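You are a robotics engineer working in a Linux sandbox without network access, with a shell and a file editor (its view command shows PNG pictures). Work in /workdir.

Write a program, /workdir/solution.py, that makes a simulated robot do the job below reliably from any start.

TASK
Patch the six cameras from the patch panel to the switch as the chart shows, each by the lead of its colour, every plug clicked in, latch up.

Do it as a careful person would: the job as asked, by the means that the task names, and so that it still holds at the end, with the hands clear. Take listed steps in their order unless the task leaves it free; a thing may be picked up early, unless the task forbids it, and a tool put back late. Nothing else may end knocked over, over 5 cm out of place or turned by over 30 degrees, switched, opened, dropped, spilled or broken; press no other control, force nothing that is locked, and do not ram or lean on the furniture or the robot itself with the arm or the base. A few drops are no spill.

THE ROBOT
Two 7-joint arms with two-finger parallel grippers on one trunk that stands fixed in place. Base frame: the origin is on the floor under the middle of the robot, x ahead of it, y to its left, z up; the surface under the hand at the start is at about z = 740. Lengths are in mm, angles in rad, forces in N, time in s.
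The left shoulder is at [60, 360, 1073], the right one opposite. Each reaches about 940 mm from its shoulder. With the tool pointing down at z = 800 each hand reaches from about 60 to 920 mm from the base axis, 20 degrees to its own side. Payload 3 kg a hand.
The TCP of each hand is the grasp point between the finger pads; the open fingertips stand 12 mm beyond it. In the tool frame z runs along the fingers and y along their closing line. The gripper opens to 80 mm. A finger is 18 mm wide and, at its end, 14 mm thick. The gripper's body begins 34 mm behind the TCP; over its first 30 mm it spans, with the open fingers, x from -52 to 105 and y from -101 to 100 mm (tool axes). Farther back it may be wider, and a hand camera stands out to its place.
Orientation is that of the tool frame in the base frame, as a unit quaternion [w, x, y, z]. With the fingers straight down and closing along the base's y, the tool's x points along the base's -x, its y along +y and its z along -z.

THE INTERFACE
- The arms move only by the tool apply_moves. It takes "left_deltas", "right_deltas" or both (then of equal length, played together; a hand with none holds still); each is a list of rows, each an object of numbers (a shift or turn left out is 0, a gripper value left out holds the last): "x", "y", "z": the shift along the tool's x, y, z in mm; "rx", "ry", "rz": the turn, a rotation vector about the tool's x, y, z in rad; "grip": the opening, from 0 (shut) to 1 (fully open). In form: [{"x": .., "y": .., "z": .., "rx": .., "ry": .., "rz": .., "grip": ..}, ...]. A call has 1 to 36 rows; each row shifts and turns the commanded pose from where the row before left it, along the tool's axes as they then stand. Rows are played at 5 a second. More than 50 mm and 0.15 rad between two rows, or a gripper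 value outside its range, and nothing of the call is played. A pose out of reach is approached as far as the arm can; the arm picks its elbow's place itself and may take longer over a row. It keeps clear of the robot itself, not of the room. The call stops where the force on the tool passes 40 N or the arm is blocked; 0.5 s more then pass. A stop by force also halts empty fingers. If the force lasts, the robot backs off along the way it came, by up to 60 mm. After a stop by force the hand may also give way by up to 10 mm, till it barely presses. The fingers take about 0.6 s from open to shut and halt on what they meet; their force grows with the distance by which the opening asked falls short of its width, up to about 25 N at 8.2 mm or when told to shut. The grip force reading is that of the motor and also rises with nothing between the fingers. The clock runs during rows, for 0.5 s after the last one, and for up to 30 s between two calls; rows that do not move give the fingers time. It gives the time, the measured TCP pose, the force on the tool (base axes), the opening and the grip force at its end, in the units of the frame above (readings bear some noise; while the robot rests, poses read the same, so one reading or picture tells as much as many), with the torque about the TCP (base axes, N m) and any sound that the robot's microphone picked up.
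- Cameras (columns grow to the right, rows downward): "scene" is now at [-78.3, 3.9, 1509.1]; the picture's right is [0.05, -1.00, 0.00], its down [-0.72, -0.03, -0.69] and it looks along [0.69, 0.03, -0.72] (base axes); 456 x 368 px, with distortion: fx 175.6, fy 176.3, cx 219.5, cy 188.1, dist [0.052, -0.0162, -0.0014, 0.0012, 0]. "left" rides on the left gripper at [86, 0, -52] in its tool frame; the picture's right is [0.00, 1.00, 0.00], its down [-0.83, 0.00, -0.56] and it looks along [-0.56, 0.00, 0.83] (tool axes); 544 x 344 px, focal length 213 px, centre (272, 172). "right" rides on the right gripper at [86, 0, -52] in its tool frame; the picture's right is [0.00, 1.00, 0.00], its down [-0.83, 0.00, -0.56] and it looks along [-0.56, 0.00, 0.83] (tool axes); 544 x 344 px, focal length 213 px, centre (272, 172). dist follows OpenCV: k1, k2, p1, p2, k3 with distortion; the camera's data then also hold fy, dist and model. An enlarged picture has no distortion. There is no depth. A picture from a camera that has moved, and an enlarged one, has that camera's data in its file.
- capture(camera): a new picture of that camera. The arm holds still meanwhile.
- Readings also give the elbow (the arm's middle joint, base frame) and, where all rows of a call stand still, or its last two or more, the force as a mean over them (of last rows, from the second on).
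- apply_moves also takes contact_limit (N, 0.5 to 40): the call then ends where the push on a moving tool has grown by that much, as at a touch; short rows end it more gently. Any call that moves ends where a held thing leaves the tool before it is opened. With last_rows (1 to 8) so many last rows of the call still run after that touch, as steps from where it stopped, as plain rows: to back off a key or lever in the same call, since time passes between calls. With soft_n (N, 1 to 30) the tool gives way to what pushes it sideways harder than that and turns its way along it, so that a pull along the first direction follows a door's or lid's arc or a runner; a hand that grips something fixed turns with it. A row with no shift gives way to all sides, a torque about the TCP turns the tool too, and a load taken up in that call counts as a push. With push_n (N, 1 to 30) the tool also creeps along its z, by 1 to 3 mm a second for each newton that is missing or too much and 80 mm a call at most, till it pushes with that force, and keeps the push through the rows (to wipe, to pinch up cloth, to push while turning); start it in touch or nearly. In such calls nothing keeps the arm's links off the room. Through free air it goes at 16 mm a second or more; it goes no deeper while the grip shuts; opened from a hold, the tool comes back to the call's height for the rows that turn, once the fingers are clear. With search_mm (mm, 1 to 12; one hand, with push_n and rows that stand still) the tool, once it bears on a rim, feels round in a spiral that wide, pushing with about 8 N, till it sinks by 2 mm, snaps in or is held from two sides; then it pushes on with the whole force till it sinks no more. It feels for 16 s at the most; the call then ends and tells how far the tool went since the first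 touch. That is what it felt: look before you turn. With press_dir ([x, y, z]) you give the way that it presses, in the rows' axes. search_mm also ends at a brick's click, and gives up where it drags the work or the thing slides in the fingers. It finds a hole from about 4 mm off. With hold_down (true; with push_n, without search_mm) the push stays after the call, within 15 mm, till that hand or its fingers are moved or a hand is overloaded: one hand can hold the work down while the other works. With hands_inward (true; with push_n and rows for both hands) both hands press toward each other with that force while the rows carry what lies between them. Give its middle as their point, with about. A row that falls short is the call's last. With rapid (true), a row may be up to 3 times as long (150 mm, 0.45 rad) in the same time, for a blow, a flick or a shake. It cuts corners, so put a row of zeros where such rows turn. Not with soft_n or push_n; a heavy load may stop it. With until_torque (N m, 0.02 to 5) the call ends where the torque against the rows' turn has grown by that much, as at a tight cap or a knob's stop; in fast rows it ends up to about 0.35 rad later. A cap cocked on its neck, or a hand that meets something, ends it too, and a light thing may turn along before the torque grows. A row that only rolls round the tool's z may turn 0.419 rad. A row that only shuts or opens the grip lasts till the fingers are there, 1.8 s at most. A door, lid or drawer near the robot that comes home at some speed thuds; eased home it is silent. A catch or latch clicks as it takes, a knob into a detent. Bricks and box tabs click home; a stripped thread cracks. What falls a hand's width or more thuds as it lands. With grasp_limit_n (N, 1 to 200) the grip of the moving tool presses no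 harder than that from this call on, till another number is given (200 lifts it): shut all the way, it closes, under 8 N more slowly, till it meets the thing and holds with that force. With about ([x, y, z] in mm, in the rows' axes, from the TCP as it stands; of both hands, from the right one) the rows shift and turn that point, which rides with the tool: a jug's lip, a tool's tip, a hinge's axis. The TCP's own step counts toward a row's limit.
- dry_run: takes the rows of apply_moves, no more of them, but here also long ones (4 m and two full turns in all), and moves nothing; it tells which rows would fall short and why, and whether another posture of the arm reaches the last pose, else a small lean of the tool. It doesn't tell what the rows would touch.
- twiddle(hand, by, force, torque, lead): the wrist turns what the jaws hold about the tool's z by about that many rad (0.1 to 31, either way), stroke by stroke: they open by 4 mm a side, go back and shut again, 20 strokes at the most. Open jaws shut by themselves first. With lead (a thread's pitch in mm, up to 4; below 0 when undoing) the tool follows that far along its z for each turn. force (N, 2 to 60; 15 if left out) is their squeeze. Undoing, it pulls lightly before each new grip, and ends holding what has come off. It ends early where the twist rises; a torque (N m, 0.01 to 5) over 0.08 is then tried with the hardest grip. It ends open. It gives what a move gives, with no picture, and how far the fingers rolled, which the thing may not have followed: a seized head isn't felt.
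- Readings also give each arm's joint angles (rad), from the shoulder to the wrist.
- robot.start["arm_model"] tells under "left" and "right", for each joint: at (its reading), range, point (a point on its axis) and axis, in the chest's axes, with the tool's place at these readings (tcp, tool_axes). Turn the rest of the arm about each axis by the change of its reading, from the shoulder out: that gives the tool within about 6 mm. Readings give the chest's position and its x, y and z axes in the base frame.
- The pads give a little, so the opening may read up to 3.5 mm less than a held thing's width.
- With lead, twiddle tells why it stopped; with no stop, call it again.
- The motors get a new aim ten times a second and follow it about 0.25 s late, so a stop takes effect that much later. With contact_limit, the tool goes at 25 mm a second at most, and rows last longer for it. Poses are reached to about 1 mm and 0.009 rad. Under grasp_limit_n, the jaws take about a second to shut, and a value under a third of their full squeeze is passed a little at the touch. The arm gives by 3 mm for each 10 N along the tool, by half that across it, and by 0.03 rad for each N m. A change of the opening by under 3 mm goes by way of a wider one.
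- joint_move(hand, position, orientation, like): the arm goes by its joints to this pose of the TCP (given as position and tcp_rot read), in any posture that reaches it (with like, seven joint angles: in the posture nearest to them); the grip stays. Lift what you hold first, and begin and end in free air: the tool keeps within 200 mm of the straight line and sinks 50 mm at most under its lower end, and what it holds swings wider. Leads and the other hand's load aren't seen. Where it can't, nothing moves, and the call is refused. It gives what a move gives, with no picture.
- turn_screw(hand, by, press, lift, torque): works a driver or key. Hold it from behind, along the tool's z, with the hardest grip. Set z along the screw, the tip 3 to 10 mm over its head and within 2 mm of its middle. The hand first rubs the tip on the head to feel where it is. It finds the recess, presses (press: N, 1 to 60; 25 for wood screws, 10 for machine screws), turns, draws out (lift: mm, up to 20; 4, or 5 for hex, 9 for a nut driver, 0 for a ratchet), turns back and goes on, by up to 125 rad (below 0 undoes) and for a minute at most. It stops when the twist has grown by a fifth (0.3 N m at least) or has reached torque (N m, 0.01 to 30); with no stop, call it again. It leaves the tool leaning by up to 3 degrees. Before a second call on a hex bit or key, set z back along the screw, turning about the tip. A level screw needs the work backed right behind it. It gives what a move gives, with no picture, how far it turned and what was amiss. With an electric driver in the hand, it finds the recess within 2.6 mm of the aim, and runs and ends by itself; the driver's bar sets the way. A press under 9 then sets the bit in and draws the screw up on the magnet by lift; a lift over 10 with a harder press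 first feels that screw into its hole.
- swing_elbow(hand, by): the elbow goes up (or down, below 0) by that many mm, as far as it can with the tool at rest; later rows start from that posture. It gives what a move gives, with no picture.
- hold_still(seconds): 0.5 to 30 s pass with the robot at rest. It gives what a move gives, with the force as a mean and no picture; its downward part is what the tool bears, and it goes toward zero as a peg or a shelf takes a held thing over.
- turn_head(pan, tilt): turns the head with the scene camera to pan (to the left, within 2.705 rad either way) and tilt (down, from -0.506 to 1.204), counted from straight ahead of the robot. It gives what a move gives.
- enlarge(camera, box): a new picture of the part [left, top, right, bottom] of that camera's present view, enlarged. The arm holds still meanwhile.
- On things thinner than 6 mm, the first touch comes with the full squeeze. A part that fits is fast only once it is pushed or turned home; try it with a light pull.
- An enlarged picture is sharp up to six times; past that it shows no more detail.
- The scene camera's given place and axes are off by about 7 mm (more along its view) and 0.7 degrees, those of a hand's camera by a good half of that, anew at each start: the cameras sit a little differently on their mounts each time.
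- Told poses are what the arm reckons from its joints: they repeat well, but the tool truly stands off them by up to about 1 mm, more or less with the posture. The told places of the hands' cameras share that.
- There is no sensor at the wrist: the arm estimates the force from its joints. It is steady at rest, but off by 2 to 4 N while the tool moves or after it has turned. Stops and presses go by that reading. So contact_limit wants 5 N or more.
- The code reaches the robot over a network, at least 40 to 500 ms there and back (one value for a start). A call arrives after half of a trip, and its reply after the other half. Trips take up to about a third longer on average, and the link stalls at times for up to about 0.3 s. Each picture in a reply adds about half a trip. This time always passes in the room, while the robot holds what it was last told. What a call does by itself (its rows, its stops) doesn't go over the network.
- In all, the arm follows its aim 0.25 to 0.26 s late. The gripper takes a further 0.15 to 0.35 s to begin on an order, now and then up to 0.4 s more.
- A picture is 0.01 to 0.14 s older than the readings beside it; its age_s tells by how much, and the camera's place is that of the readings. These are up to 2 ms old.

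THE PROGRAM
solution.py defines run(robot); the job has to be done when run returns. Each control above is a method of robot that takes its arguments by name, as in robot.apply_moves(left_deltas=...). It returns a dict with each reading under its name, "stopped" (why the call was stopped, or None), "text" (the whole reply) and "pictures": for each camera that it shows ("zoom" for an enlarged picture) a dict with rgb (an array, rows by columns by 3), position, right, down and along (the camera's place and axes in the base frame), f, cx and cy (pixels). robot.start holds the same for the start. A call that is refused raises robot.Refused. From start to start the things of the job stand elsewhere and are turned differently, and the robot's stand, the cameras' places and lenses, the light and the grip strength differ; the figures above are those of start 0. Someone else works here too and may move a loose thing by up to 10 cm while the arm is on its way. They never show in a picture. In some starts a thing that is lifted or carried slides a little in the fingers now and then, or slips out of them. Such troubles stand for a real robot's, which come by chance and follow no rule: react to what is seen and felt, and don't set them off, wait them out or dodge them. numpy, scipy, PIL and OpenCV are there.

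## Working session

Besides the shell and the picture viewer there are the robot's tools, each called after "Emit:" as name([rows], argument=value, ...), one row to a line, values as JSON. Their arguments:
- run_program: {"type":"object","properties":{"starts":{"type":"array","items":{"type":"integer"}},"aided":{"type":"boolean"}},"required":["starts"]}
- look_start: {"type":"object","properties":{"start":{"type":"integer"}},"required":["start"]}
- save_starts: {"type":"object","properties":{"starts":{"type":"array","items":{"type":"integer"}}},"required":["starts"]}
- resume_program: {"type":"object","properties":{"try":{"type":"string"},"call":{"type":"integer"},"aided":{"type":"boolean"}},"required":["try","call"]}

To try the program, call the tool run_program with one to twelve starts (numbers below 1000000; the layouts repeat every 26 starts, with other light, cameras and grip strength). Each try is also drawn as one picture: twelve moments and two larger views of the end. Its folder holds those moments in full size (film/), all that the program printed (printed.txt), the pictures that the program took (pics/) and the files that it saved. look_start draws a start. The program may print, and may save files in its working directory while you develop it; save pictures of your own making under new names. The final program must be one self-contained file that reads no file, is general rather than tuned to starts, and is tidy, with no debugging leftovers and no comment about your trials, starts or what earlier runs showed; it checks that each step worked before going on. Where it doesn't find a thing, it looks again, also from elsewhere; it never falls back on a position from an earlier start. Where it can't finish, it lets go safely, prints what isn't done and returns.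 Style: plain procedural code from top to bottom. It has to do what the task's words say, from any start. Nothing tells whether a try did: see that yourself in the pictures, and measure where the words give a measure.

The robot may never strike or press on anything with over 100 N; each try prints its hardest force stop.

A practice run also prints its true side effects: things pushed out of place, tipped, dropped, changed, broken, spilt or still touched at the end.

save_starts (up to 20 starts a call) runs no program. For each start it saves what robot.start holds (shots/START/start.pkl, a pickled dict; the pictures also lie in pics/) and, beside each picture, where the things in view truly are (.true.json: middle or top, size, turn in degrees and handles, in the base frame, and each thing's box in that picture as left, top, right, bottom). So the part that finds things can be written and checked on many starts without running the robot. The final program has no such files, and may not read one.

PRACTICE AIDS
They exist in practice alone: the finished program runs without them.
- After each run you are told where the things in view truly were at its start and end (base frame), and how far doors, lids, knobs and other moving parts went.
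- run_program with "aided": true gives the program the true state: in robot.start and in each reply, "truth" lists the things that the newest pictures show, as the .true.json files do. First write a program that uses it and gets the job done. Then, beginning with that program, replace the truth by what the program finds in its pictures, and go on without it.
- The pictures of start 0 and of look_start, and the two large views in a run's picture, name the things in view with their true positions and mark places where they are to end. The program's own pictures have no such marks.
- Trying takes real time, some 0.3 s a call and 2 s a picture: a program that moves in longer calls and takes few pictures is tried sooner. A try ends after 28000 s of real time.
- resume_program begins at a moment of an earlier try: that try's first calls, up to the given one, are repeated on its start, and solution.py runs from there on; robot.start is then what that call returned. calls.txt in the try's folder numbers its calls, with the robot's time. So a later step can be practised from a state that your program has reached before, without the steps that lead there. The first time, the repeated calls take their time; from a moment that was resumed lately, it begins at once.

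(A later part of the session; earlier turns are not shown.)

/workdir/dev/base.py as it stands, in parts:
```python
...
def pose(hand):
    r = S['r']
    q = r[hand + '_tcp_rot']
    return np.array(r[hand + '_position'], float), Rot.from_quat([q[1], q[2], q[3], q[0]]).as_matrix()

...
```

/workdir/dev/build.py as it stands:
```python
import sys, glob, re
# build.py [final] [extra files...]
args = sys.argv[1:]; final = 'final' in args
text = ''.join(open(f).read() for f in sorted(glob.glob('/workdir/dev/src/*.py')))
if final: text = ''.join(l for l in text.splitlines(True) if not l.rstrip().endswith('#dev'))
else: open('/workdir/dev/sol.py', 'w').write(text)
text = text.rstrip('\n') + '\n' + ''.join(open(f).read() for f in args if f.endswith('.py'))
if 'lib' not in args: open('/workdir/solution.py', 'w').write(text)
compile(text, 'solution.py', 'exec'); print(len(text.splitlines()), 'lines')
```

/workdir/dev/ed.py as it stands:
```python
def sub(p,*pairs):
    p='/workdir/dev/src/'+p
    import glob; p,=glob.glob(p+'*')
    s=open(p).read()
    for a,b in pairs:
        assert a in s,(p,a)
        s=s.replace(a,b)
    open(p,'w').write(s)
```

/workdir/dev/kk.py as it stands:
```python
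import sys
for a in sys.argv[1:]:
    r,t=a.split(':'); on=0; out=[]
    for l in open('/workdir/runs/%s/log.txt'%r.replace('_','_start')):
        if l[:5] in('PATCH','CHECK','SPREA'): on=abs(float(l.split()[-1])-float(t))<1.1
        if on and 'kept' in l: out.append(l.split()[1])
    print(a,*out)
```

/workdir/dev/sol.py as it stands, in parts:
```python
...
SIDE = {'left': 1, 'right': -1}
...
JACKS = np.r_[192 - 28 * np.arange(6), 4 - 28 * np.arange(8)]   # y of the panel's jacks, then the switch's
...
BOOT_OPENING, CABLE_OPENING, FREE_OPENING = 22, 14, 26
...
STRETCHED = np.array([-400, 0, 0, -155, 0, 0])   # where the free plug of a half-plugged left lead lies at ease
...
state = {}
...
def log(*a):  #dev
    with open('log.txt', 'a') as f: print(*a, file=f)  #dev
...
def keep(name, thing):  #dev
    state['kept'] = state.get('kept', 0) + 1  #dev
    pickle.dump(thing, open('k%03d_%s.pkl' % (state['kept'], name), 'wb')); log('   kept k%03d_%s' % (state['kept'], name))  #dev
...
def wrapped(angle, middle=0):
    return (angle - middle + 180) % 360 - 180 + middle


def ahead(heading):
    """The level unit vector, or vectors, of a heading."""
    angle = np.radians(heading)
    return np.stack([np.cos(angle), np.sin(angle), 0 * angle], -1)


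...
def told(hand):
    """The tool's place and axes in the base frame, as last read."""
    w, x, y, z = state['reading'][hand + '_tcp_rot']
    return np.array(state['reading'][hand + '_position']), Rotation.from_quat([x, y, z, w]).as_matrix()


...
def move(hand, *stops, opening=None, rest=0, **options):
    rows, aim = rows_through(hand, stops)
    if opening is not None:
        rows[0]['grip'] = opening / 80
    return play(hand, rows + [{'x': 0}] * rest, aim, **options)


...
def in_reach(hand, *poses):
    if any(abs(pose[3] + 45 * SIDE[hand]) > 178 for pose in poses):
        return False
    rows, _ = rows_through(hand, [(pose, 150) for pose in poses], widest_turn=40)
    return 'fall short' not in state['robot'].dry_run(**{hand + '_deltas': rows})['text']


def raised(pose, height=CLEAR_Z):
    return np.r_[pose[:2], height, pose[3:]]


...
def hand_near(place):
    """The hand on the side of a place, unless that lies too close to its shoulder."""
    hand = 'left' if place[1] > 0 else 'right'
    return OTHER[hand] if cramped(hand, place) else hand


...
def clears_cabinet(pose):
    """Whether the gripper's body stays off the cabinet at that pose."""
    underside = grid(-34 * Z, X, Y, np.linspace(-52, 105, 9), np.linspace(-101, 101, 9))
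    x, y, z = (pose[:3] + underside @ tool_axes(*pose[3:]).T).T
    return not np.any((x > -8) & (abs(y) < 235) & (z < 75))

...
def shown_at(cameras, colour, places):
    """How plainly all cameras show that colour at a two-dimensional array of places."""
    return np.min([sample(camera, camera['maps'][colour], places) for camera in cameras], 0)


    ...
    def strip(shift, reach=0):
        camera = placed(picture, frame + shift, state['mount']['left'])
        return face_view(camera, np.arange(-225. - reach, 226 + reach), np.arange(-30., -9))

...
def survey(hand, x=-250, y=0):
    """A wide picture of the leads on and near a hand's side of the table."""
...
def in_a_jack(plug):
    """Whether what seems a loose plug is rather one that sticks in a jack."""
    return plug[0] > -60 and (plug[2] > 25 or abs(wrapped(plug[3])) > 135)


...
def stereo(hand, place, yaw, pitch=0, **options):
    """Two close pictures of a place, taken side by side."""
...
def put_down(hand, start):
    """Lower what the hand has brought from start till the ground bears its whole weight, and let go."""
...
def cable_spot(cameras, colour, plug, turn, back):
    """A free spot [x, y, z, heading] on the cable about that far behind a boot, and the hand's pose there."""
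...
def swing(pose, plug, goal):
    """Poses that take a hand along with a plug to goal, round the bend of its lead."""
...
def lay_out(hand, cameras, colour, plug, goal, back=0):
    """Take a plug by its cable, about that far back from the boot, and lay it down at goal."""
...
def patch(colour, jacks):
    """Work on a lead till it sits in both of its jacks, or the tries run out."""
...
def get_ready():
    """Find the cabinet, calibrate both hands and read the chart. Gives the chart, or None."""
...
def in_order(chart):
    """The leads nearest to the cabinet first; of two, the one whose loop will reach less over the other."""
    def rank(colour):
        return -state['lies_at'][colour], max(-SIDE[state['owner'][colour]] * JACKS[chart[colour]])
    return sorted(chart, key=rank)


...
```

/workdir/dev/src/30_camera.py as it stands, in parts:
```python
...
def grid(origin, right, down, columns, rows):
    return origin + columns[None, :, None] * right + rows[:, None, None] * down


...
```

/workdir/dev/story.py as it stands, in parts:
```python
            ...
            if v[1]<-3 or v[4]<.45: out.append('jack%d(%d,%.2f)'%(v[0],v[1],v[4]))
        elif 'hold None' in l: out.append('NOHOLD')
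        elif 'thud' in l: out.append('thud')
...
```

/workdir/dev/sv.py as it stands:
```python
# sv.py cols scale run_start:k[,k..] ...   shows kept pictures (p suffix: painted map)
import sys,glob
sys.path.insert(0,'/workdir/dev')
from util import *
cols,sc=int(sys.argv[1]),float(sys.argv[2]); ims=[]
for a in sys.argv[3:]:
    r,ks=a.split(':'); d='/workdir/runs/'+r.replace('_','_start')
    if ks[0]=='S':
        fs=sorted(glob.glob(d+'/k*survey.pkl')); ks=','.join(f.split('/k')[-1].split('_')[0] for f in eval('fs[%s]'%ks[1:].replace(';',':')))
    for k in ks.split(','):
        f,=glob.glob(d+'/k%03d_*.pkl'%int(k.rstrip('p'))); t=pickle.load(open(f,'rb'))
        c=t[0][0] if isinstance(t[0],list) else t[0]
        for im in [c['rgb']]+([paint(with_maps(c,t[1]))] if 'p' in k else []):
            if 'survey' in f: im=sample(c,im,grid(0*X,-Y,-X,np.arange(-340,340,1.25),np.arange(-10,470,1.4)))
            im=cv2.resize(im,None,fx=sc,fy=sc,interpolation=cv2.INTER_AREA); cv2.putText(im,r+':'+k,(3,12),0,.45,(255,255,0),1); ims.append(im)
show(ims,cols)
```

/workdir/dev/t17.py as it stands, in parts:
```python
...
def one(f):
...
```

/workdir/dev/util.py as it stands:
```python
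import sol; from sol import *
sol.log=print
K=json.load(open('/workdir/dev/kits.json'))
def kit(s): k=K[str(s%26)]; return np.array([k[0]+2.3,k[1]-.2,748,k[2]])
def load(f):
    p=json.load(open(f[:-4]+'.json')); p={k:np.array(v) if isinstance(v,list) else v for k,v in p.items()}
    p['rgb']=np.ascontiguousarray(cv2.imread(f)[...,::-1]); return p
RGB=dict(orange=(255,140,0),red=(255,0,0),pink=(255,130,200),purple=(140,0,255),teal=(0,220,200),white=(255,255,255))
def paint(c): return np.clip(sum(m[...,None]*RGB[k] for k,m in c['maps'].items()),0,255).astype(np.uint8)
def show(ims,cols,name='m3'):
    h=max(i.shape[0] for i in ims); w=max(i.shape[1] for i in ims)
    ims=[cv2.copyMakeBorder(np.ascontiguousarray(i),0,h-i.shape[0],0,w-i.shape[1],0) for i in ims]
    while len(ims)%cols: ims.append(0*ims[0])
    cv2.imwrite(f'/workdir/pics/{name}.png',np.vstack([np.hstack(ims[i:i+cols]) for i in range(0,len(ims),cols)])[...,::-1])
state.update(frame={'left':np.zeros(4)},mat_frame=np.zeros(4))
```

View /workdir/pics/m3.png

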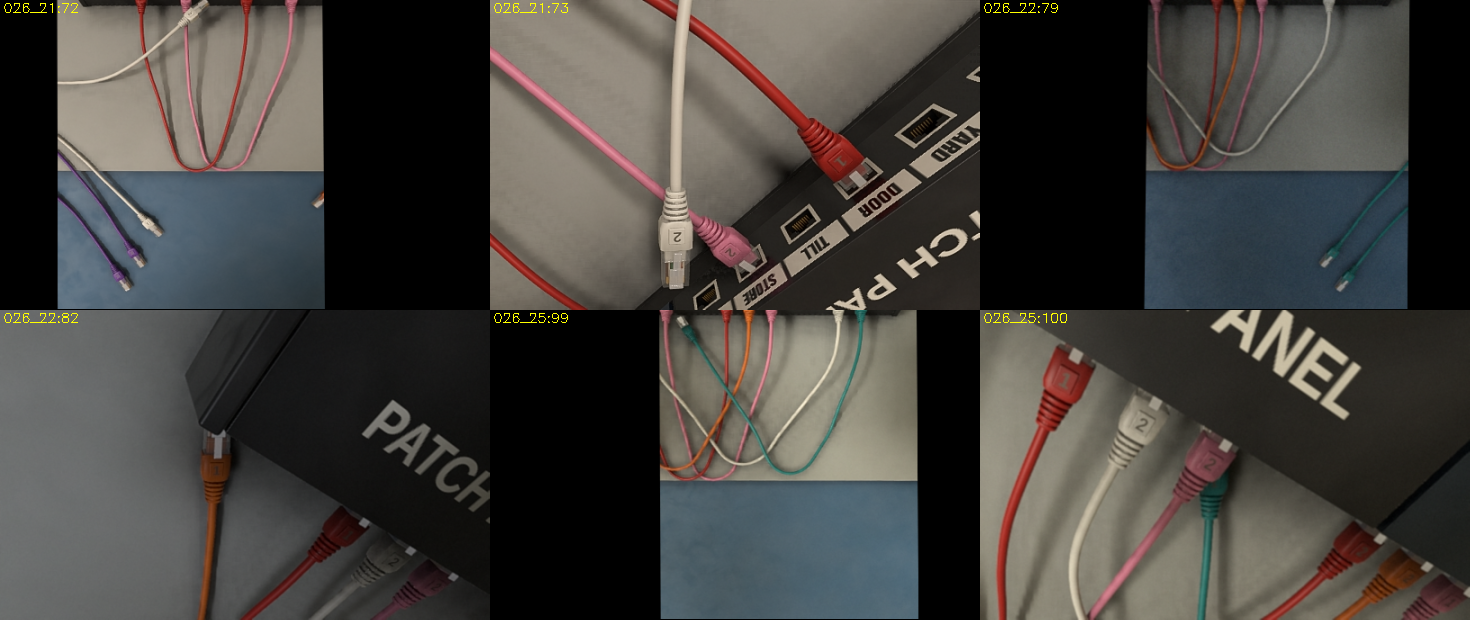

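```bash
cd /workdir/dev; python3 seg.py 026_24 1041 1125 | cut -c1-190; echo; python3 seg.py 026_22 945 986 | cut -c1-190; echo; python3 seg.py 026_25 1313 1347 | cut -c1-190
```

```text
 l 1041.3 [-44 227 125 0 12] w 79.8
 in jack orange 0 [ 2. -1. 1.] 0.03
PATCH orange [0] t 1041.3
 l 1043.2 [-200 400 250 0 -0] w 79.8
 r 1046.8 [-250 -0 300 90 -22] w 69.6
 seen orange 0.41 [-241 -19 -180] 0.39 [-83 -16 170] 0.38 [-173 100 50] 0.38 [-191 -11 10]
 r 1049.3 [-190 -150 300 90 -22] w 69.6
 seen orange 0.41 [-241 -19 -180] 0.39 [-83 -16 170] 0.38 [-173 100 50] 0.38 [-191 -11 10]
 r 1053.3 [-200 -400 250 -0 0] w 69.6
 l 1056.8 [-250 -0 300 -90 -22] w 79.8
 seen orange 0.74 [-69 173 40] 0.43 [-237 -20 -180] 0.43 [-132 -18 0] 0.41 [ -87 -33 -180]
 l 1060.8 [-200 400 250 0 -0] w 79.8
 hold None jack 0
 l 1065.5 [-104 191 125 -140 0] w 79.8
 l 1067.0 [-59 137 125 -140 0] w 79.8
 inspected orange [-73.6 172.6 6.1 40. -10. 0. ] fit 0.65 guess [-69.9 173.5 40. ]
 crowding 0.00
 cable 12 [103 109 116 121 124 126 125 123 119 115 112] [-98. 152.6 12.1 37. ]
 l 1073.6 [-91 145 100 -0 28] w 0.0
 l 1074.5 [-91 145 62 -0 28] w 0.0
 l 1077.5 [-91 145 16 0 28] err[-0 -0 3 0 0] w 0.0
 l 1078.6 [-88 145 37 0 28] w 0.0
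 l 1080.0 [-88 146 100 0 28] w 0.0
PATCH orange [0] t 1080.0
 l 1082.2 [-200 400 250 0 0] w 0.0
 unwound left 1084.8 [0.319, -0.052, -0.251, 2.334, -0.023, 0.855, 0.049] []
 r 1088.4 [-250 -0 300 90 -22] w 69.6
 seen orange 0.41 [-241 -19 -180] 0.39 [-170 -20 -10] 0.39 [-78 -16 170] 0.36 [-172 100 50]
 r 1090.9 [-190 -150 300 90 -22] w 69.6
 seen orange 0.41 [-241 -19 -180] 0.39 [-170 -20 -10] 0.39 [-78 -16 170] 0.36 [-172 100 50]
 r 1094.8 [-200 -400 250 -0 0] w 69.6
 l 1098.3 [-250 0 300 -90 -22] w 0.0
 seen orange 0.75 [-69 173 40] 0.44 [-240 -20 -180] 0.43 [-177 93 -150] 0.42 [-133 -18 0]
 l 1102.3 [-200 400 250 -0 -0] w 0.0
 hold None jack 0
 l 1107.0 [-104 191 125 -140 -0] w 0.0
 l 1108.5 [-59 137 125 -140 0] w 0.0
 inspected orange [-72.8 173.4 4.2 40. -8.1 0. ] fit 0.65 guess [-69.9 173.5 40. ]
 crowding 0.00
 cable 13 [115 118 122 126 129 129 127 123 119 114 109 104] [-149. 112.3 6.4 37. ]
 l 1114.9 [-142 105 100 0 28] w 0.0
 l 1116.4 [-142 105 38 0 28] w 0.0
 l 1118.3 [-142 105 16 0 28] err[-0 -0 5 0 0] w 0.0
 l 1119.5 [-139 105 38 0 28] err[-0 0 -3 0 -0] w 0.0
 l 1120.8 [-139 105 100 0 28] w 0.0
PATCH orange [0] t 1120.8
 l 1123.0 [-200 400 250 0 0] w 0.0
 unwound left 1125.2 [0.251, -0.051, -0.185, 2.33, -0.014, 0.859, 0.04] []

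 l 945.2 [-44 227 125 -0 12] w 79.5
 in jack orange 0 [-14. 1. -1.] 0.16
PATCH orange [0] t 945.2
 l 947.1 [-200 400 250 0 0] w 79.5
 r 950.7 [-250 -0 300 90 -22] w 70.0
 seen orange 0.46 [-191 99 10] 0.44 [ -75 -20 -180] 0.44 [-192 23 -10] 0.42 [-246 49 -90]
 r 953.3 [-190 -150 300 90 -22] w 70.0
 seen orange 0.46 [-191 99 10] 0.44 [ -75 -20 -180] 0.44 [-192 23 -10] 0.42 [-246 49 -90]
 r 957.2 [-200 -400 250 0 -0] w 70.0
 l 960.8 [-250 -0 300 -90 -22] w 79.5
 seen orange 0.77 [-26 186 30] 0.46 [-191 99 10] 0.45 [-173 1 -30] 0.44 [-220 19 170]
 l 965.0 [-200 400 250 0 0] w 79.5
 hold None jack 0
 l 970.1 [-57 210 125 -150 0] w 79.5
 l 971.7 [-22 149 125 -150 0] w 79.5
 inspected orange [-30.7 184.9 4.2 31.5 0. 0. ] fit 0.28 guess [-26.9 186.8 30. ]
 crowding 0.00
 cable 13 [100 101 102 103 106 109 112 113 111 110 110 111] [-58. 168.2 5.8 31.5]
 l 978.3 [-51 162 100 -0 28] w 0.0
 l 979.3 [-51 162 62 -0 28] w 0.0
 l 982.2 [-51 162 16 -0 28] err[-0 0 3 0 0] w 0.0
 l 983.4 [-48 162 37 0 28] w 0.0
 l 984.7 [-48 162 100 -0 28] w 0.0
PATCH orange [0] t 984.7

 l 1313.7 [-44 87 125 0 12] w 79.9
 in jack teal 5 [-14. 1. -1.] 0.15
PATCH teal [5] t 1313.7
 l 1316.9 [-200 400 250 0 -0] w 79.9
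 r 1320.7 [-250 -0 300 90 -22] w 69.6
 seen teal 0.75 [-25 63 30] 0.40 [ -78 25 -140] 0.39 [-152 -19 -140] 0.39 [-151 -144 170]
 r 1325.1 [-200 -400 250 0 -0] w 69.6
 hold None jack 5
 l 1330.5 [-56 87 125 -150 0] w 79.9
 l 1332.8 [-21 26 125 -150 0] w 79.9
 inspected teal [-33.5 59.5 12.5 31.5 -9. 92.9] fit 0.26 guess [-25.5 63.8 30. ]
 crowding 0.07
 cable 8 [100 101 102 103 104 105 106] [-60.5 42.9 18.1 31.5]
 l 1339.8 [-54 37 100 -0 28] w 0.0
 l 1340.9 [-54 37 62 0 28] w 0.0
 l 1344.2 [-54 37 16 -0 28] err[0 -0 3 0 0] w 0.0
 l 1345.6 [-50 37 37 0 28] w 0.0
```

```bash
cd /workdir/dev; python3 - <<'E'
from ed import sub
sub('65',("np.abs(shift * [1, 1, 0, 3]).max() > 2","np.abs(shift * [.4, 1, 0, 3]).max() > 2"))
sub('60',("    for _ in range(16):\n        headings","    for _ in range(20):\n        headings"),
('''def crowding(''','''def cable_near(cameras, colour, place):
    """The spot [x, y, z, heading] at which a cable passes a place on its way toward the cabinet."""
    spots = np.r_[place, 0] + list(itertools.product([0], range(-25, 26), range(2, 50, 2), range(-80, 81, 5)))
    stretches = spots[:, None, :3] + np.arange(-20, 21, 4)[:, None] * ahead(spots[:, 3:])
    shown = np.concatenate([shown_at(cameras, colour, part).mean(1) for part in np.array_split(stretches, 4)])
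    return spots[shown.argmax()]


def crowding('''))
sub('70',('''def in_a_jack(plug):
    """Whether what seems a loose plug is rather one that sticks in a jack."""
    return plug[0] > -60 and (plug[2] > 25 or abs(wrapped(plug[3])) > 135)
''','''def in_a_jack(colour, plug):
    """Whether what seems a loose plug is rather the lead's seated one."""
    return plug[0] > -60 and any(abs(plug[1] - JACKS[jack]) < 40 for jack in state['seated'] & {*state['chart'][colour]})
'''),("if not in_a_jack(plug) and all","if not in_a_jack(colour, plug) and all"),("and not in_a_jack(plug) else","and not in_a_jack(colour, plug) else"))
sub('75',('''def cable_spot(cameras, colour, plug, turn, back):
    """A free spot [x, y, z, heading] on the cable about that far behind a boot, and the hand's pose there."""
''','''def cable_spot(hand, cameras, colour, plug, turn, back):
    """A free spot [x, y, z, heading] on the cable about that far behind a boot, and the hand's pose there."""
'''),
('''        cost = crowding(cameras, colour, spot, CABLE_OPENING) + abs(6 * index - back) / 600 + (not clears_cabinet(pose))
        choices.append((cost, spot, pose))
''','''        cost = crowding(cameras, colour, spot, CABLE_OPENING) + abs(6 * index - back) / 600
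        if not clears_cabinet(pose) and abs(wrapped(spot[3])) < 60:
            pose[3], cost = wrapped(spot[3]), cost + .03
        choices.append((cost + (not clears_cabinet(pose)), spot, pose))
'''),("cable_spot(cameras, colour, plug, easy_yaw","cable_spot(hand, cameras, colour, plug, easy_yaw"),
('''    way = [(raised(stop, height), 25) for stop in swing(pose, plug, goal)]
    move(hand, (raised(pose, height), 12), *way, **guard)
    put_down(hand, pose)
''','''    for heading in np.linspace(goal[3], plug[3], 4):
        way = [raised(stop, height) for stop in swing(pose, plug, np.r_[goal[:3], heading])]
        if abs(heading - plug[3]) < 70 or in_reach(hand, *way):
            break
    move(hand, (raised(pose, height), 12), *[(stop, 25) for stop in way], **guard)
    put_down(hand, pose)


def pull_free(colour, jack, goal):
    """Fetch a plug from among the seated ones by its cable; the lead's other plug sits in jack. False if none is there."""
    line = grid(-130 * X, Y, X, np.arange(-330, 331), np.zeros(1))
    crossings = line[np.max([shown_at([survey(hand)], colour, line) for hand in SIDE], 0) > .7]
    log('  crossings', crossings[:, 1].astype(int))  #dev
    if not len(crossings) or np.ptp(crossings[:, 1]) < 35:
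        return False
    place = max(crossings, key=lambda crossing: abs(crossing[1] - JACKS[jack]))
    hand = hand_near(place)
    cameras = stereo(hand, place - 20 * X, 0)
    spot = cable_near(cameras, colour, place)
    log('  PULL', spot); keep('pull', ([{k: v for k, v in c.items() if k != 'maps'} for c in cameras], state['grey'][hand]))  #dev
    handle = np.r_[spot[:3] + 26 * ahead(spot[3]), spot[3], 0, 0]
    lay_out(hand, cameras, colour, handle, np.r_[goal[:3] - 80 * ahead(goal[3]), goal[3]])
    return True
'''))
sub('80',('''def patch(colour, jacks):''','''def patch(colour):'''),
("    mistakes, missed, backs = [], False, itertools.cycle((0, 0, 80, 0, 40))","    jacks, mistakes, missed, backs = state['chart'][colour], [], False, itertools.cycle((0, 0, 80, 0, 40))"),
('''        if plug is None:
            mistakes.append(guess)
            continue
''','''        at_ease = STRETCHED * [1, 1, 1, side, 1, 1]
        if plug is None:
            pulled = len(empty) == 1 and pull_free(colour, sum(jacks) - jack, at_ease)
            mistakes = [] if pulled else mistakes + [guess]
            continue
'''),("plug if len(empty) == 2 else STRETCHED * [1, 1, 1, side, 1, 1])","plug if len(empty) == 2 else at_ease)"))
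sub('90',("    chart = get_ready()\n","    chart = state['chart'] = get_ready()\n"),("patch(colour, chart[colour])","patch(colour)"))
E
cat e5h.py; cat e5.py; grep -n "" /dev/null; sed -i "s/elif 'hold None' in l/elif 'PULL' in l: out.append('PULL')\n        elif 'hold None' in l/" story.py
```

```text
def resume(robot, run, n):
    import glob
    state.update(pickle.load(open(sorted(glob.glob('/workdir/runs/%s/k*_state.pkl' % run))[n], 'rb')))
    state.update(robot=robot, reading=robot.start)
    state['aim'] = {hand: told(hand) for hand in SIDE}
def say(n, h='left'):
    r = state['reading']; print(n, 't', r['t'], 'w', r[h + '_width'], 'gf', r[h + '_gripper_force'], 'F', r[h + '_wrist_force'], pose_of(h)[:3], str(extra(r) or '')[:60])
def wait(s=.5): state['reading'] = state['robot'].hold_still(seconds=s)
def run(robot):
    resume(robot, '022_start14', 0)
    h = 'right'
    def pic(): picture_of(h, [182, 170, 362, 344])
    end = pose_of(h); across = ahead(end[3] + 90); room = -30 * across
    pic()
    move(h, (raised(end, -8 + 12.6), 3)); say('low', h)
    pic()
    grip(h, 26); pic()
    nudge(h, room / 2, 8, opening=56, rest=2); pic()
    nudge(h, 18 * Z, 4)
```

```bash
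cd /workdir/dev; python3 - <<'E'
from ed import sub
sub('75',("def cable_spot(hand, cameras","def cable_spot(cameras"),("cable_spot(hand, cameras","cable_spot(cameras"))
E
cat > e7.py <<'E'


def run(robot):
    import glob
    src = open('/workdir/dev/resume_from').read().strip()
    ss = [pickle.load(open(f, 'rb')) for f in sorted(glob.glob('/workdir/runs/%s_start%s/k*_state.pkl' % (src, os.getcwd().split('start')[-1])))]
    state.update(min(ss, key=lambda s: abs(s['reading']['t'] - robot.start['t'])))
    state.update(robot=robot, kept=0, chart={'orange': [0, 7], 'purple': [1, 9], 'red': [2, 6], 'white': [3, 11], 'pink': [4, 8], 'teal': [5, 12]})
    state['reading'] = robot.hold_still(seconds=.5)
    state['aim'] = {hand: told(hand) for hand in SIDE}
    colour = next(c for c in in_order(state['chart']) if set(state['chart'][c]) - state['seated'])
    patch(colour)
    survey('right'); survey('left')
    log('END', sorted(state['seated']), state['reading']['t'])
E
echo 026 > resume_from; python3 build.py e7.py
cat > callat.py <<'E'
import sys
for a in sys.argv[1:]:
    r,t=a.split(':'); L=[l.split() for l in open('/workdir/runs/%s/calls.txt'%r.replace('_','_start'))]
    L=[l for l in L if l[0].isdigit()]
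    print(a,*min(L,key=lambda l:abs(float(l[1])-float(t)))[:4])
E
python3 callat.py 026_21:844 026_21:1073 026_22:945.2 026_24:1041.3 026_25:1313.7 026_25:1347
```

```text
1184 lines
026_21:844 459 844.2 s apply_moves
026_21:1073 573 1072.9 s apply_moves
026_22:945.2 535 945.2 s apply_moves
026_24:1041.3 573 1041.3 s apply_moves
026_25:1313.7 642 1313.7 s apply_moves
026_25:1347 656 1347.1 s apply_moves
```

Emit:
resume_program(try="026_start21", call=459)

```text
start 21: the program ran to its end; ended at 1134 s after 148 calls; force stops 0; side effects: none; picture: runs/028_start21/film.png
truly, at the start (base frame, mm): orange patch lead middle [595.0, -326.0, 751.0]; first orange patch plug middle [572.0, -185.0, 753.0], turned 1.0 degrees; second orange patch plug middle [614.0, -184.0, 753.0], turned 1.0 degrees; purple patch lead middle [518.0, 59.0, 751.0]; first purple patch plug middle [500.0, -83.0, 753.0], turned -179.0 degrees; second purple patch plug middle [542.0, -82.0, 753.0], turned -179.0 degrees; red patch lead middle [665.0, -325.0, 751.0]; first red patch plug middle [642.0, -184.0, 753.0], turned 1.0 degrees; second red patch plug middle [684.0, -183.0, 753.0], turned 1.0 degrees; white patch lead middle [589.0, 60.0, 751.0]; first white patch plug middle [570.0, -81.0, 753.0], turned -179.0 degrees; second white patch plug middle [612.0, -81.0, 753.0], turned -179.0 degrees; pink patch lead middle [659.0, 62.0, 751.0]; first pink patch plug middle [640.0, -80.0, 753.0], turned -179.0 degrees; second pink patch plug middle [682.0, -79.0, 753.0], turned -179.0 degrees; teal patch lead middle [525.0, -327.0, 751.0]
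truly, at the end (base frame, mm): orange patch lead middle [528.0, -357.0, 750.0]; first orange patch plug middle [403.0, -271.0, 745.0], turned 49.0 degrees; second orange patch plug middle [448.0, -249.0, 746.0], turned 50.0 degrees; purple patch lead middle [446.0, 110.0, 747.0]; first purple patch plug middle [314.0, 36.0, 745.0], turned 122.0 degrees; second purple patch plug middle [351.0, 17.0, 745.0], turned 123.0 degrees; red patch lead middle [478.0, -38.0, 767.0]; first red patch plug middle [625.0, 8.0, 786.0], turned -99.0 degrees; second red patch plug middle [604.0, -123.0, 786.0], turned -99.0 degrees; white patch lead middle [493.0, -39.0, 765.0]; first white patch plug middle [321.0, -27.0, 748.0], turned 96.0 degrees; second white patch plug middle [475.0, -203.0, 752.0], turned 147.0 degrees; pink patch lead middle [469.0, -102.0, 768.0]; first pink patch plug middle [595.0, -178.0, 786.0], turned -99.0 degrees; second pink patch plug middle [616.0, -48.0, 786.0], turned -99.0 degrees; teal patch lead middle [455.0, -375.0, 747.0]
```

Emit:
resume_program(try="026_start22", call=535)

```text
start 22: the program ran to its end; ended at 1183 s after 112 calls; force stops 0; side effects: none; picture: runs/029_start22/film.png
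truly, at the start (base frame, mm): orange patch lead middle [587.0, -219.0, 751.0]; first orange patch plug middle [569.0, -77.0, 753.0], turned -1.0 degrees; second orange patch plug middle [611.0, -78.0, 753.0], turned -1.0 degrees; purple patch lead middle [526.0, 169.0, 751.0]; first purple patch plug middle [501.0, 28.0, 753.0], turned 179.0 degrees; second purple patch plug middle [543.0, 27.0, 753.0], turned 179.0 degrees; red patch lead middle [657.0, -220.0, 751.0]; first red patch plug middle [639.0, -78.0, 753.0], turned -1.0 degrees; second red patch plug middle [681.0, -79.0, 753.0], turned -1.0 degrees; white patch lead middle [596.0, 167.0, 751.0]; first white patch plug middle [571.0, 26.0, 753.0], turned 179.0 degrees; second white patch plug middle [613.0, 26.0, 753.0], turned 179.0 degrees; pink patch lead middle [666.0, 166.0, 751.0]; first pink patch plug middle [641.0, 25.0, 753.0], turned 179.0 degrees; second pink patch plug middle [683.0, 24.0, 753.0], turned 179.0 degrees; teal patch lead middle [517.0, -217.0, 751.0]
truly, at the end (base frame, mm): orange patch lead middle [603.0, 61.0, 772.0]; first orange patch plug middle [732.0, 163.0, 786.0], turned -91.0 degrees; second orange patch plug middle [728.0, -53.0, 786.0], turned -91.0 degrees; purple patch lead middle [456.0, 224.0, 747.0]; first purple patch plug middle [323.0, 155.0, 745.0], turned 121.0 degrees; second purple patch plug middle [357.0, 136.0, 745.0], turned 120.0 degrees; red patch lead middle [593.0, 42.0, 765.0]; first red patch plug middle [731.0, 107.0, 786.0], turned -91.0 degrees; second red patch plug middle [728.0, -25.0, 786.0], turned -91.0 degrees; white patch lead middle [600.0, -41.0, 770.0]; first white patch plug middle [725.0, -165.0, 786.0], turned -91.0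 degrees; second white patch plug middle [731.0, 79.0, 786.0], turned -91.0 degrees; pink patch lead middle [591.0, -5.0, 766.0]; first pink patch plug middle [727.0, -81.0, 786.0], turned -91.0 degrees; second pink patch plug middle [730.0, 51.0, 786.0], turned -91.0 degrees; teal patch lead middle [440.0, -270.0, 747.0]
```

Emit:
resume_program(try="026_start25", call=656)

```text
start 25: the program ran to its end; ended at 1601 s after 110 calls; force stops 0; side effects: none; picture: runs/030_start25/film.png
truly, at the start (base frame, mm): orange patch lead middle [587.0, -212.0, 751.0]; first orange patch plug middle [570.0, -70.0, 753.0], turned -1.0 degrees; second orange patch plug middle [612.0, -71.0, 753.0], turned -1.0 degrees; purple patch lead middle [526.0, 176.0, 751.0]; first purple patch plug middle [502.0, 35.0, 753.0], turned 179.0 degrees; second purple patch plug middle [544.0, 34.0, 753.0], turned 179.0 degrees; red patch lead middle [657.0, -213.0, 751.0]; first red patch plug middle [640.0, -71.0, 753.0], turned -1.0 degrees; second red patch plug middle [682.0, -72.0, 753.0], turned -1.0 degrees; white patch lead middle [596.0, 175.0, 751.0]; first white patch plug middle [572.0, 34.0, 753.0], turned 179.0 degrees; second white patch plug middle [614.0, 33.0, 753.0], turned 179.0 degrees; pink patch lead middle [666.0, 173.0, 751.0]; first pink patch plug middle [642.0, 32.0, 753.0], turned 179.0 degrees; second pink patch plug middle [684.0, 31.0, 753.0], turned 179.0 degrees; teal patch lead middle [517.0, -210.0, 751.0]
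truly, at the end (base frame, mm): orange patch lead middle [599.0, 64.0, 771.0]; first orange patch plug middle [733.0, 170.0, 786.0], turned -91.0 degrees; second orange patch plug middle [728.0, -46.0, 786.0], turned -91.0 degrees; purple patch lead middle [455.0, 230.0, 747.0]; first purple patch plug middle [320.0, 163.0, 745.0], turned 120.0 degrees; second purple patch plug middle [359.0, 137.0, 745.0], turned 121.0 degrees; red patch lead middle [593.0, 49.0, 767.0]; first red patch plug middle [732.0, 114.0, 786.0], turned -91.0 degrees; second red patch plug middle [729.0, -18.0, 786.0], turned -91.0 degrees; white patch lead middle [601.0, -32.0, 771.0]; first white patch plug middle [726.0, -158.0, 786.0], turned -91.0 degrees; second white patch plug middle [731.0, 86.0, 786.0], turned -91.0 degrees; pink patch lead middle [592.0, -1.0, 767.0]; first pink patch plug middle [728.0, -74.0, 786.0], turned -91.0 degrees; second pink patch plug middle [731.0, 58.0, 786.0], turned -91.0 degrees; teal patch lead middle [600.0, -78.0, 772.0]
```

```bash
cd /workdir/dev; python3 story.py '02[89]*'; python3 story.py '030*'
```

```text
028_start21 | wh3,11@845 NOHOLD fit12 | wh3,11@861 NOHOLD LAY | wh3,11@903 fit44 LAY | wh3,11@948 fit35 LAY | wh3,11@994 fit43 LAY | wh3,11@1038 NOHOLD fit-0 | wh3,11@1057 NOHOLD fit-3 | wh3,11@1071 NOHOLD fit1 | wh3,11@1085 NOHOLD fit0 | wh3,11@1098 NOHOLD fit-0 | END@1134

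029_start22 | or0@946 NOHOLD fit28 LAY NOCABLE | or0@991 fit13 PULL LAY | or0@1046 NOHOLD LAY | or0@1115 | END@1183

030_start25 | te5@1348 NOHOLD fit20 PULL LAY | te5@1425 LAY | te5@1472 LAY | te5@1532 | END@1601
```

```bash
cd /workdir/dev; python3 seg.py 028_21 861 1040 f | grep -v "seen\|250 0 \|250 -0 \| 125 " | cut -c1-200; python3 kk.py 028_21:861 028_21:903 028_21:948 028_21:994 028_21:1038
```

```text
 l 867.6 [-190 150 300 -90 -22] F[1 2 -0] w 80.1
 hold None jack 3
 inspected white [-41.1 73.2 44.3 -48.4 0. 0. ] fit 1.19 guess [-21.7 54.1 -50. ]
 crowding 0.07
 cable 8 [6 3 2 3 5 7 8] [-70.2 106.1 42.8 -48.4]
 l 879.8 [-70 106 100 -48 -0] F[1 1 -2] w 14.0
 l 880.8 [-70 106 70 -48 0] F[2 1 -0] w 14.0
 l 882.9 [-70 106 48 -48 -0] F[-3 -1 0] w 14.0
 l 883.9 [-70 106 48 -48 -0] F[-2 -0 1] w 3.1
 l 891.4 [-181 47 93 -48 -0] F[1 -0 -2] w 3.1
 l 895.6 [-181 47 13 -49 -0] F[-0 0 3] w 3.1
 l 897.1 [-181 47 14 -49 -0] F[1 -0 1] w 26.0
 l 898.5 [-169 56 18 -48 -0] F[-1 0 -3] w 56.0
 l 900.1 [-169 56 35 -48 -0] F[0 -1 2] w 56.0
 l 901.4 [-170 56 35 -48 -0] F[0 -1 1] w 70.0
 l 902.8 [-170 56 100 -48 0] F[1 -0 2] w 70.0
PATCH white [3, 11] t 902.8
 l 908.0 [-190 150 300 -90 -22] F[1 -0 3] w 70.0
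 hold ('left', 0, 8) jack 3
 inspected white [-182. -0.1 6.1 -91.5 0. 0. ] fit 0.44 guess [-177.9 4.6 -90. ]
 crowding 0.57
 cable 13 [59 52 31 11 4 5 6 7 14 22 33 32] [-180. 55.9 13.6 -94.5]
 l 928.5 [-180 56 100 -94 -0] F[3 -0 3] w 13.7
 l 929.7 [-180 56 41 -94 0] F[3 -0 4] w 13.7
 l 931.7 [-180 56 19 -94 0] F[0 -1 -0] w 13.7
 l 933.0 [-180 56 19 -94 0] F[0 -1 -0] w 3.4
 l 937.8 [-214 6 64 -94 0] F[-2 1 -1] w 3.4
 l 940.7 [-214 5 13 -95 0] err[1 -0 3 0 0] F[1 2 6] w 3.4
 l 942.3 [-214 5 14 -95 0] F[1 -1 0] w 26.3
 l 944.0 [-210 5 18 -95 0] F[1 -1 -0] w 33.3
 l 945.7 [-210 5 35 -95 0] F[1 1 -0] w 33.3
 l 947.1 [-210 5 35 -95 0] F[1 1 1] w 70.3
 l 948.5 [-210 6 100 -95 0] F[-0 1 0] w 70.3
PATCH white [3, 11] t 948.5
 l 953.3 [-190 150 300 -90 -22] F[-2 -0 0] w 70.3
 r 963.7 [-190 -150 300 90 -22] F[-0 -0 -0] w 70.0
 hold ('left', 0, 8) jack 3
 inspected white [-215.9 -50.1 5. -90.5 0. 0. ] fit 0.35 guess [-212. -42.8 -90. ]
 crowding 0.90
 cable 13 [13 12 11 14 21 34 42 49 50 36 25 2] [-207.9 47.3 11. -102.5]
 l 976.2 [-208 47 100 -102 -0] F[-0 2 0] w 14.0
 l 977.6 [-208 47 38 -102 -0] F[1 1 2] w 14.0
 l 979.6 [-208 47 16 -102 -0] F[-2 1 1] w 14.0
 l 980.9 [-208 47 16 -103 -0] F[-2 0 -0] w 3.4
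 l 984.7 [-208 83 61 -102 0] F[0 -1 0] w 3.4
 l 987.7 [-208 83 13 -102 0] F[0 -1 -2] w 3.4
 l 989.0 [-208 83 13 -102 0] F[-0 -1 -2] w 26.3
 l 990.6 [-208 83 31 -102 0] F[-0 2 0] w 26.6
 l 992.0 [-208 83 31 -102 0] F[0 2 -0] w 69.7
 l 993.5 [-208 83 100 -102 0] F[-1 2 -1] w 69.7
PATCH white [3, 11] t 993.5
 l 998.2 [-190 150 300 -90 -22] F[-3 1 2] w 69.7
 hold ('left', 0, 8) jack 3
 inspected white [-216. -12.3 6.5 -90.7 0. 0. ] fit 0.43 guess [-213.4 -10.2 -90. ]
 crowding 0.61
 cable 12 [ 1 11 32 46 57 56 41 30 17 9 10] [-215.6 19.7 8. -90.7]
 l 1018.8 [-216 20 100 -91 -0] F[-0 1 2] w 13.7
 l 1020.2 [-216 20 35 -91 -0] F[-1 2 0] w 13.7
 l 1022.2 [-216 20 13 -91 -0] F[2 1 2] w 13.7
 l 1023.5 [-216 20 13 -91 -0] F[2 1 1] w 3.4
 l 1028.7 [-216 -50 58 -91 -0] F[-2 -2 1] w 3.4
 l 1031.6 [-216 -50 13 -91 -0] F[0 -0 -1] w 3.4
 l 1032.8 [-216 -50 13 -91 -0] F[2 1 -2] w 26.0
 l 1034.4 [-216 -49 31 -91 0] F[1 -1 -1] w 26.0
 l 1036.1 [-216 -49 31 -91 0] err[9 2 2 1 0] F[20 1 2] w 67.2
 l 1036.9 [-207 -47 33 -90 0] F[20 1 2] w 67.2
 l 1038.3 [-207 -47 100 -90 0] err[2 2 -4 0 -0] F[21 3 -6] w 67.2
PATCH white [3, 11] t 1038.3
028_21:861 k004_state k005_survey k006_survey k007_inspect_white
028_21:903 k008_state k009_survey k010_survey k011_survey k012_inspect_white
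028_21:948 k013_state k014_survey k015_survey k016_survey k017_survey k018_inspect_white
028_21:994 k019_state k020_survey k021_survey k022_survey k023_inspect_white
028_21:1038 k024_state k025_survey k026_inspect_white
```

```bash
cd /workdir/dev; python3 seg.py 028_21 1036 1062 f | cut -c1-200; python3 sv.py 3 .9 028_21:9,14,20,23,25,26
```

```text
 l 1036.1 [-216 -49 31 -91 0] err[9 2 2 1 0] F[20 1 2] w 67.2
 l 1036.9 [-207 -47 33 -90 0] F[20 1 2] w 67.2
 l 1038.3 [-207 -47 100 -90 0] err[2 2 -4 0 -0] F[21 3 -6] w 67.2
PATCH white [3, 11] t 1038.3
 l 1040.4 [-250 -0 300 -90 -22] err[-7 -4 -0 -1 -0] F[-1 0 0] w 70.0
 l 1043.7 [-200 400 250 -0 -0] F[-1 0 1] w 70.0
 l 1047.3 [-250 -0 300 -90 -22] F[1 0 1] w 70.0
 seen white 0.87 [ -53 92 -100] 0.82 [-38 169 80] 0.72 [ -83 -76 -100] 0.59 [-71 203 80]
 l 1051.5 [-200 400 250 -0 0] F[-3 -2 1] w 70.0
 hold None jack 3
 l 1055.3 [-76 160 125 -100 0] F[1 0 0] w 70.0
 l 1057.0 [-7 148 125 -100 0] F[1 1 0] w 70.0
 inspected white [-72.4 108.1 40.2 249.5 0. 0. ] fit -0.00 guess [-38.8 169.1 80. ]
PATCH white [3, 11] t 1057.0
 l 1061.2 [-250 -0 300 -90 -22] F[-1 0 2] w 70.0
 seen white 0.87 [ -53 92 -100] 0.71 [ -84 -78 -100] 0.61 [ -92 101 -110] 0.59 [-72 201 80]
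```

View /workdir/pics/m3.png

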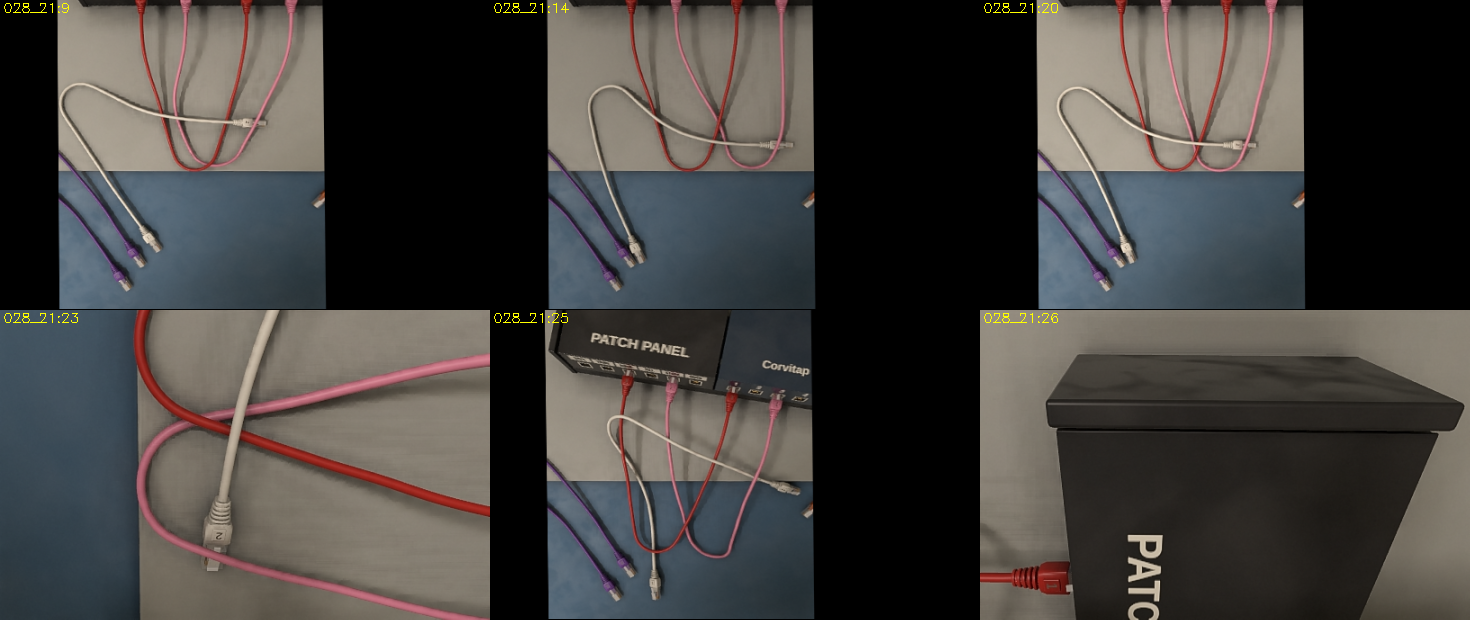

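```bash
cd /workdir/dev; python3 seg.py 029_22 946 1115 f | grep -v "seen\|250 0 \|250 -0 \| 125 \| 300 " | cut -c1-170;  python3 seg.py 030_25 1348 1532 f | grep -v "seen\|250 0 \|250 -0 \| 125 \| 300 " | cut -c1-170; python3 kk.py 029_22:991 029_22:1046 030_25:1348 030_25:1425 030_25:1472
```

```text
 hold None jack 0
 inspected orange [-30.4 185.4 4.2 31.5 0. 2.9] fit 0.28 guess [-26.9 186.8 30. ]
 crowding 0.00
 cable 12 [103 104 105 106 108 110 111 111 111 12 13] [-104.4 141.6 5.8 28.5]
 l 980.0 [-104 142 100 28 0] F[-9 -4 2] w 13.9
 l 981.4 [-104 142 35 28 -0] F[-10 -5 3] w 13.9
 l 983.4 [-104 142 13 28 -0] err[2 -0 4 -0 0] F[2 2 8] w 13.9
 l 984.5 [-104 142 14 28 0] err[2 -2 3 -0 0] F[6 -3 8] w 0.0
 FAILED cable 0.0
 l 986.6 [-103 141 16 28 0] err[2 -1 2 -0 0] F[-0 1 0] w 25.7
 l 988.3 [-102 140 35 28 0] err[-2 2 -4 -0 -0] F[0 1 -1] w 26.1
 l 989.7 [-103 141 33 28 0] err[-2 1 -2 -0 -0] F[0 1 -1] w 70.3
 l 991.0 [-104 142 100 28 0] F[0 -0 -1] w 70.3
PATCH orange [0] t 991.0
 hold ('left', 0, 8) jack 0
 inspected orange [-183.6 100.7 9.1 15.3 0. 78. ] fit 0.13 guess [-180.9 100.8 10. ]
 PULL [-130. 126. 2. 30.]
 cable 18 [16 17 18 12 8 6 7 9 11 14 15 16 17 18 20 19 18] [-162.5 110.5 8.5 24. ]
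 l 1028.9 [-162 110 100 -156 -0] F[9 4 -2] w 14.2
 l 1030.3 [-162 110 36 -156 -0] F[10 4 -3] w 14.2
 l 1032.2 [-162 110 14 -156 0] F[-0 -1 1] w 14.2
 l 1033.2 [-163 110 13 -156 0] F[-0 -1 1] w 4.0
 l 1036.7 [-273 -62 58 -31 -0] err[102 188 1 -106 0] F[7 1 -2] w 4.0 ["stop 8: CONTACT'"]
 l 1044.6 [-170 124 33 -137 -0] err[-2 -0 -2 -0 0] F[0 -1 0] w 69.6
 l 1046.0 [-173 124 100 -137 0] F[-0 1 1] w 69.6
PATCH orange [0] t 1046.0
 hold None jack 0
 inspected orange [-33.5 198.6 6.1 34.7 0. 0. ] fit 0.59 guess [-31.3 200.2 40. ]
 crowding 0.00
 cable 13 [103 104 105 106 107 108 109 110 111 112 13 14] [-109.9 147.5 6.1 31.7]
 l 1081.1 [-110 148 100 32 -0] F[-8 -4 3] w 14.5
 l 1082.4 [-110 148 35 32 -0] F[-8 -4 3] w 14.5
 l 1084.4 [-110 148 13 32 -0] err[2 -1 3 0 0] F[-0 0 6] w 14.2
 l 1085.5 [-109 147 14 32 0] F[2 -1 6] w 3.0
 l 1103.7 [-426 -90 58 72 -0] F[-1 -1 2] w 2.6
 l 1106.8 [-426 -90 5 72 0] err[0 -0 3 -0 0] F[1 1 -0] w 2.6 ["stop 7: CONTACT'"]
 l 1107.8 [-426 -90 5 72 0] err[0 -0 3 0 0] F[3 2 7] w 2.6
 l 1109.8 [-426 -90 6 72 0] err[0 -0 2 -0 -0] F[-0 -0 1] w 25.7
 l 1111.2 [-411 -95 10 72 0] F[-1 -0 4] w 55.4
 l 1112.8 [-412 -94 28 72 0] F[-1 0 -1] w 55.4
 l 1113.7 [-412 -94 27 72 0] F[-1 1 -2] w 69.6
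 hold None jack 5
 inspected teal [-34.3 58.6 11.8 30. -8.1 90. ] fit 0.20 guess [-25.5 63.8 30. ]
 unwound left 1378.6 [0.225, -0.086, -0.269, 2.372, -0.031, 0.848, -0.044] []
 crossings [-150 -149 -148 -147 -146 -10 -9 -8 -7 -6 -1 0 1 2 3]
 PULL [-130. 1. 24. 30.]
 cable 19 [21 15 15 11 10 10 8 8 9 11 10 12 15 17 22 21 20 21] [-171.4 -23.3 22.5 30. ]
 l 1397.3 [-171 -23 100 -150 -0] F[-1 -2 -8] w 14.1
 l 1398.7 [-171 -23 50 -150 0] F[0 -0 -5] w 14.1
 l 1400.9 [-171 -23 28 -150 0] F[1 -1 -2] w 14.1
 l 1402.3 [-172 -23 28 -150 0] F[1 -2 -1] w 3.7
 l 1413.7 [-260 -65 72 -25 -0] F[-1 3 4] w 3.3
 l 1417.1 [-261 -65 13 -25 -0] F[-0 -1 3] w 3.3
 l 1418.9 [-261 -65 13 -25 -0] F[-0 -0 2] w 25.5
 l 1420.5 [-257 -56 16 -25 -0] F[1 1 0] w 44.4
 l 1422.3 [-257 -56 34 -25 -0] F[2 -2 -0] w 44.4
 l 1423.7 [-257 -56 34 -25 -0] F[2 -1 -0] w 69.6
 l 1425.3 [-257 -56 100 -25 -0] F[-1 -1 -2] w 69.6
PATCH teal [5] t 1425.3
 hold ('left', 0, 8) jack 5
 inspected teal [-221.3 89.7 12.9 63.7 0. -2.9] fit 0.78 guess [-220.9 96.4 70. ]
 crowding 0.07
 cable 10 [27 30 33 34 32 25 17 11 12] [-253.8 23.2 9.9 66.7]
 l 1451.7 [-254 23 100 -113 0] F[1 -4 -3] w 14.1
 l 1453.3 [-254 23 37 -113 0] F[-1 -3 -1] w 14.1
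 l 1455.5 [-254 23 15 -113 -0] F[2 -0 -1] w 14.1
 l 1456.9 [-254 23 15 -113 0] F[4 -1 1] w 4.1
 l 1460.6 [-333 -33 60 -22 0] err[75 62 0 -85 -0] F[7 0 -0] w 4.1 ["stop 6: CONTACT'"]
 l 1463.9 [-258 29 13 -107 -0] err[-4 -2 3 -0 0] F[-1 -1 0] w 3.3 ["stop 8: CONTACT'"]
 l 1465.4 [-258 29 13 -107 -0] err[-4 -1 3 0 0] F[0 2 2] w 3.3 ["stop 3: CONTACT'"]
 l 1467.3 [-261 28 16 -107 -0] F[1 1 5] w 25.5
 l 1469.1 [-261 28 34 -107 -0] F[-0 0 -2] w 25.5
 l 1470.5 [-261 28 34 -107 -0] F[-1 1 -2] w 69.6
 l 1472.3 [-261 28 100 -107 -0] F[-1 -1 -2] w 69.6
PATCH teal [5] t 1472.3
 hold ('left', 0, 8) jack 5
 inspected teal [-245.5 103.5 7.6 83.8 0. 0. ] fit 0.59 guess [-244.6 103.9 80. ]
 crowding 0.22
 cable 11 [15 15 15 20 27 33 28 20 14 12] [-256.7 18.3 9.1 80.8]
 l 1508.6 [-257 18 100 -99 -0] F[0 3 -2] w 14.1
 l 1510.2 [-257 18 36 -99 -0] F[0 2 -2] w 14.1
 l 1512.4 [-257 18 14 -99 -0] err[0 0 2 -0 -0] F[-2 -1 6] w 13.7
 l 1513.8 [-257 18 15 -99 -0] F[-1 -1 6] w 3.7
 l 1521.1 [-323 -40 59 -28 -0] F[3 2 3] w 3.3
 l 1524.5 [-323 -40 5 -28 -0] F[-1 1 -2] w 3.3
 l 1525.9 [-323 -40 5 -28 -0] F[-2 0 -2] w 25.5
 l 1527.5 [-318 -31 8 -28 -0] F[-2 -1 -2] w 46.6
 l 1529.3 [-318 -31 26 -28 -0] F[1 0 -1] w 46.6
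 l 1530.7 [-319 -31 26 -28 -0] F[1 0 -0] w 69.6
029_22:991 k006_state k007_survey k008_inspect_orange k009_survey k010_survey k011_pull
029_22:1046 k012_state k013_survey k014_survey k015_survey k016_inspect_orange
030_25:1348 k001_state k002_survey k003_inspect_teal k004_survey k005_survey k006_pull
030_25:1425 k007_state k008_survey k009_inspect_teal
030_25:1472 k010_state k011_survey k012_survey k013_survey k014_inspect_teal
```

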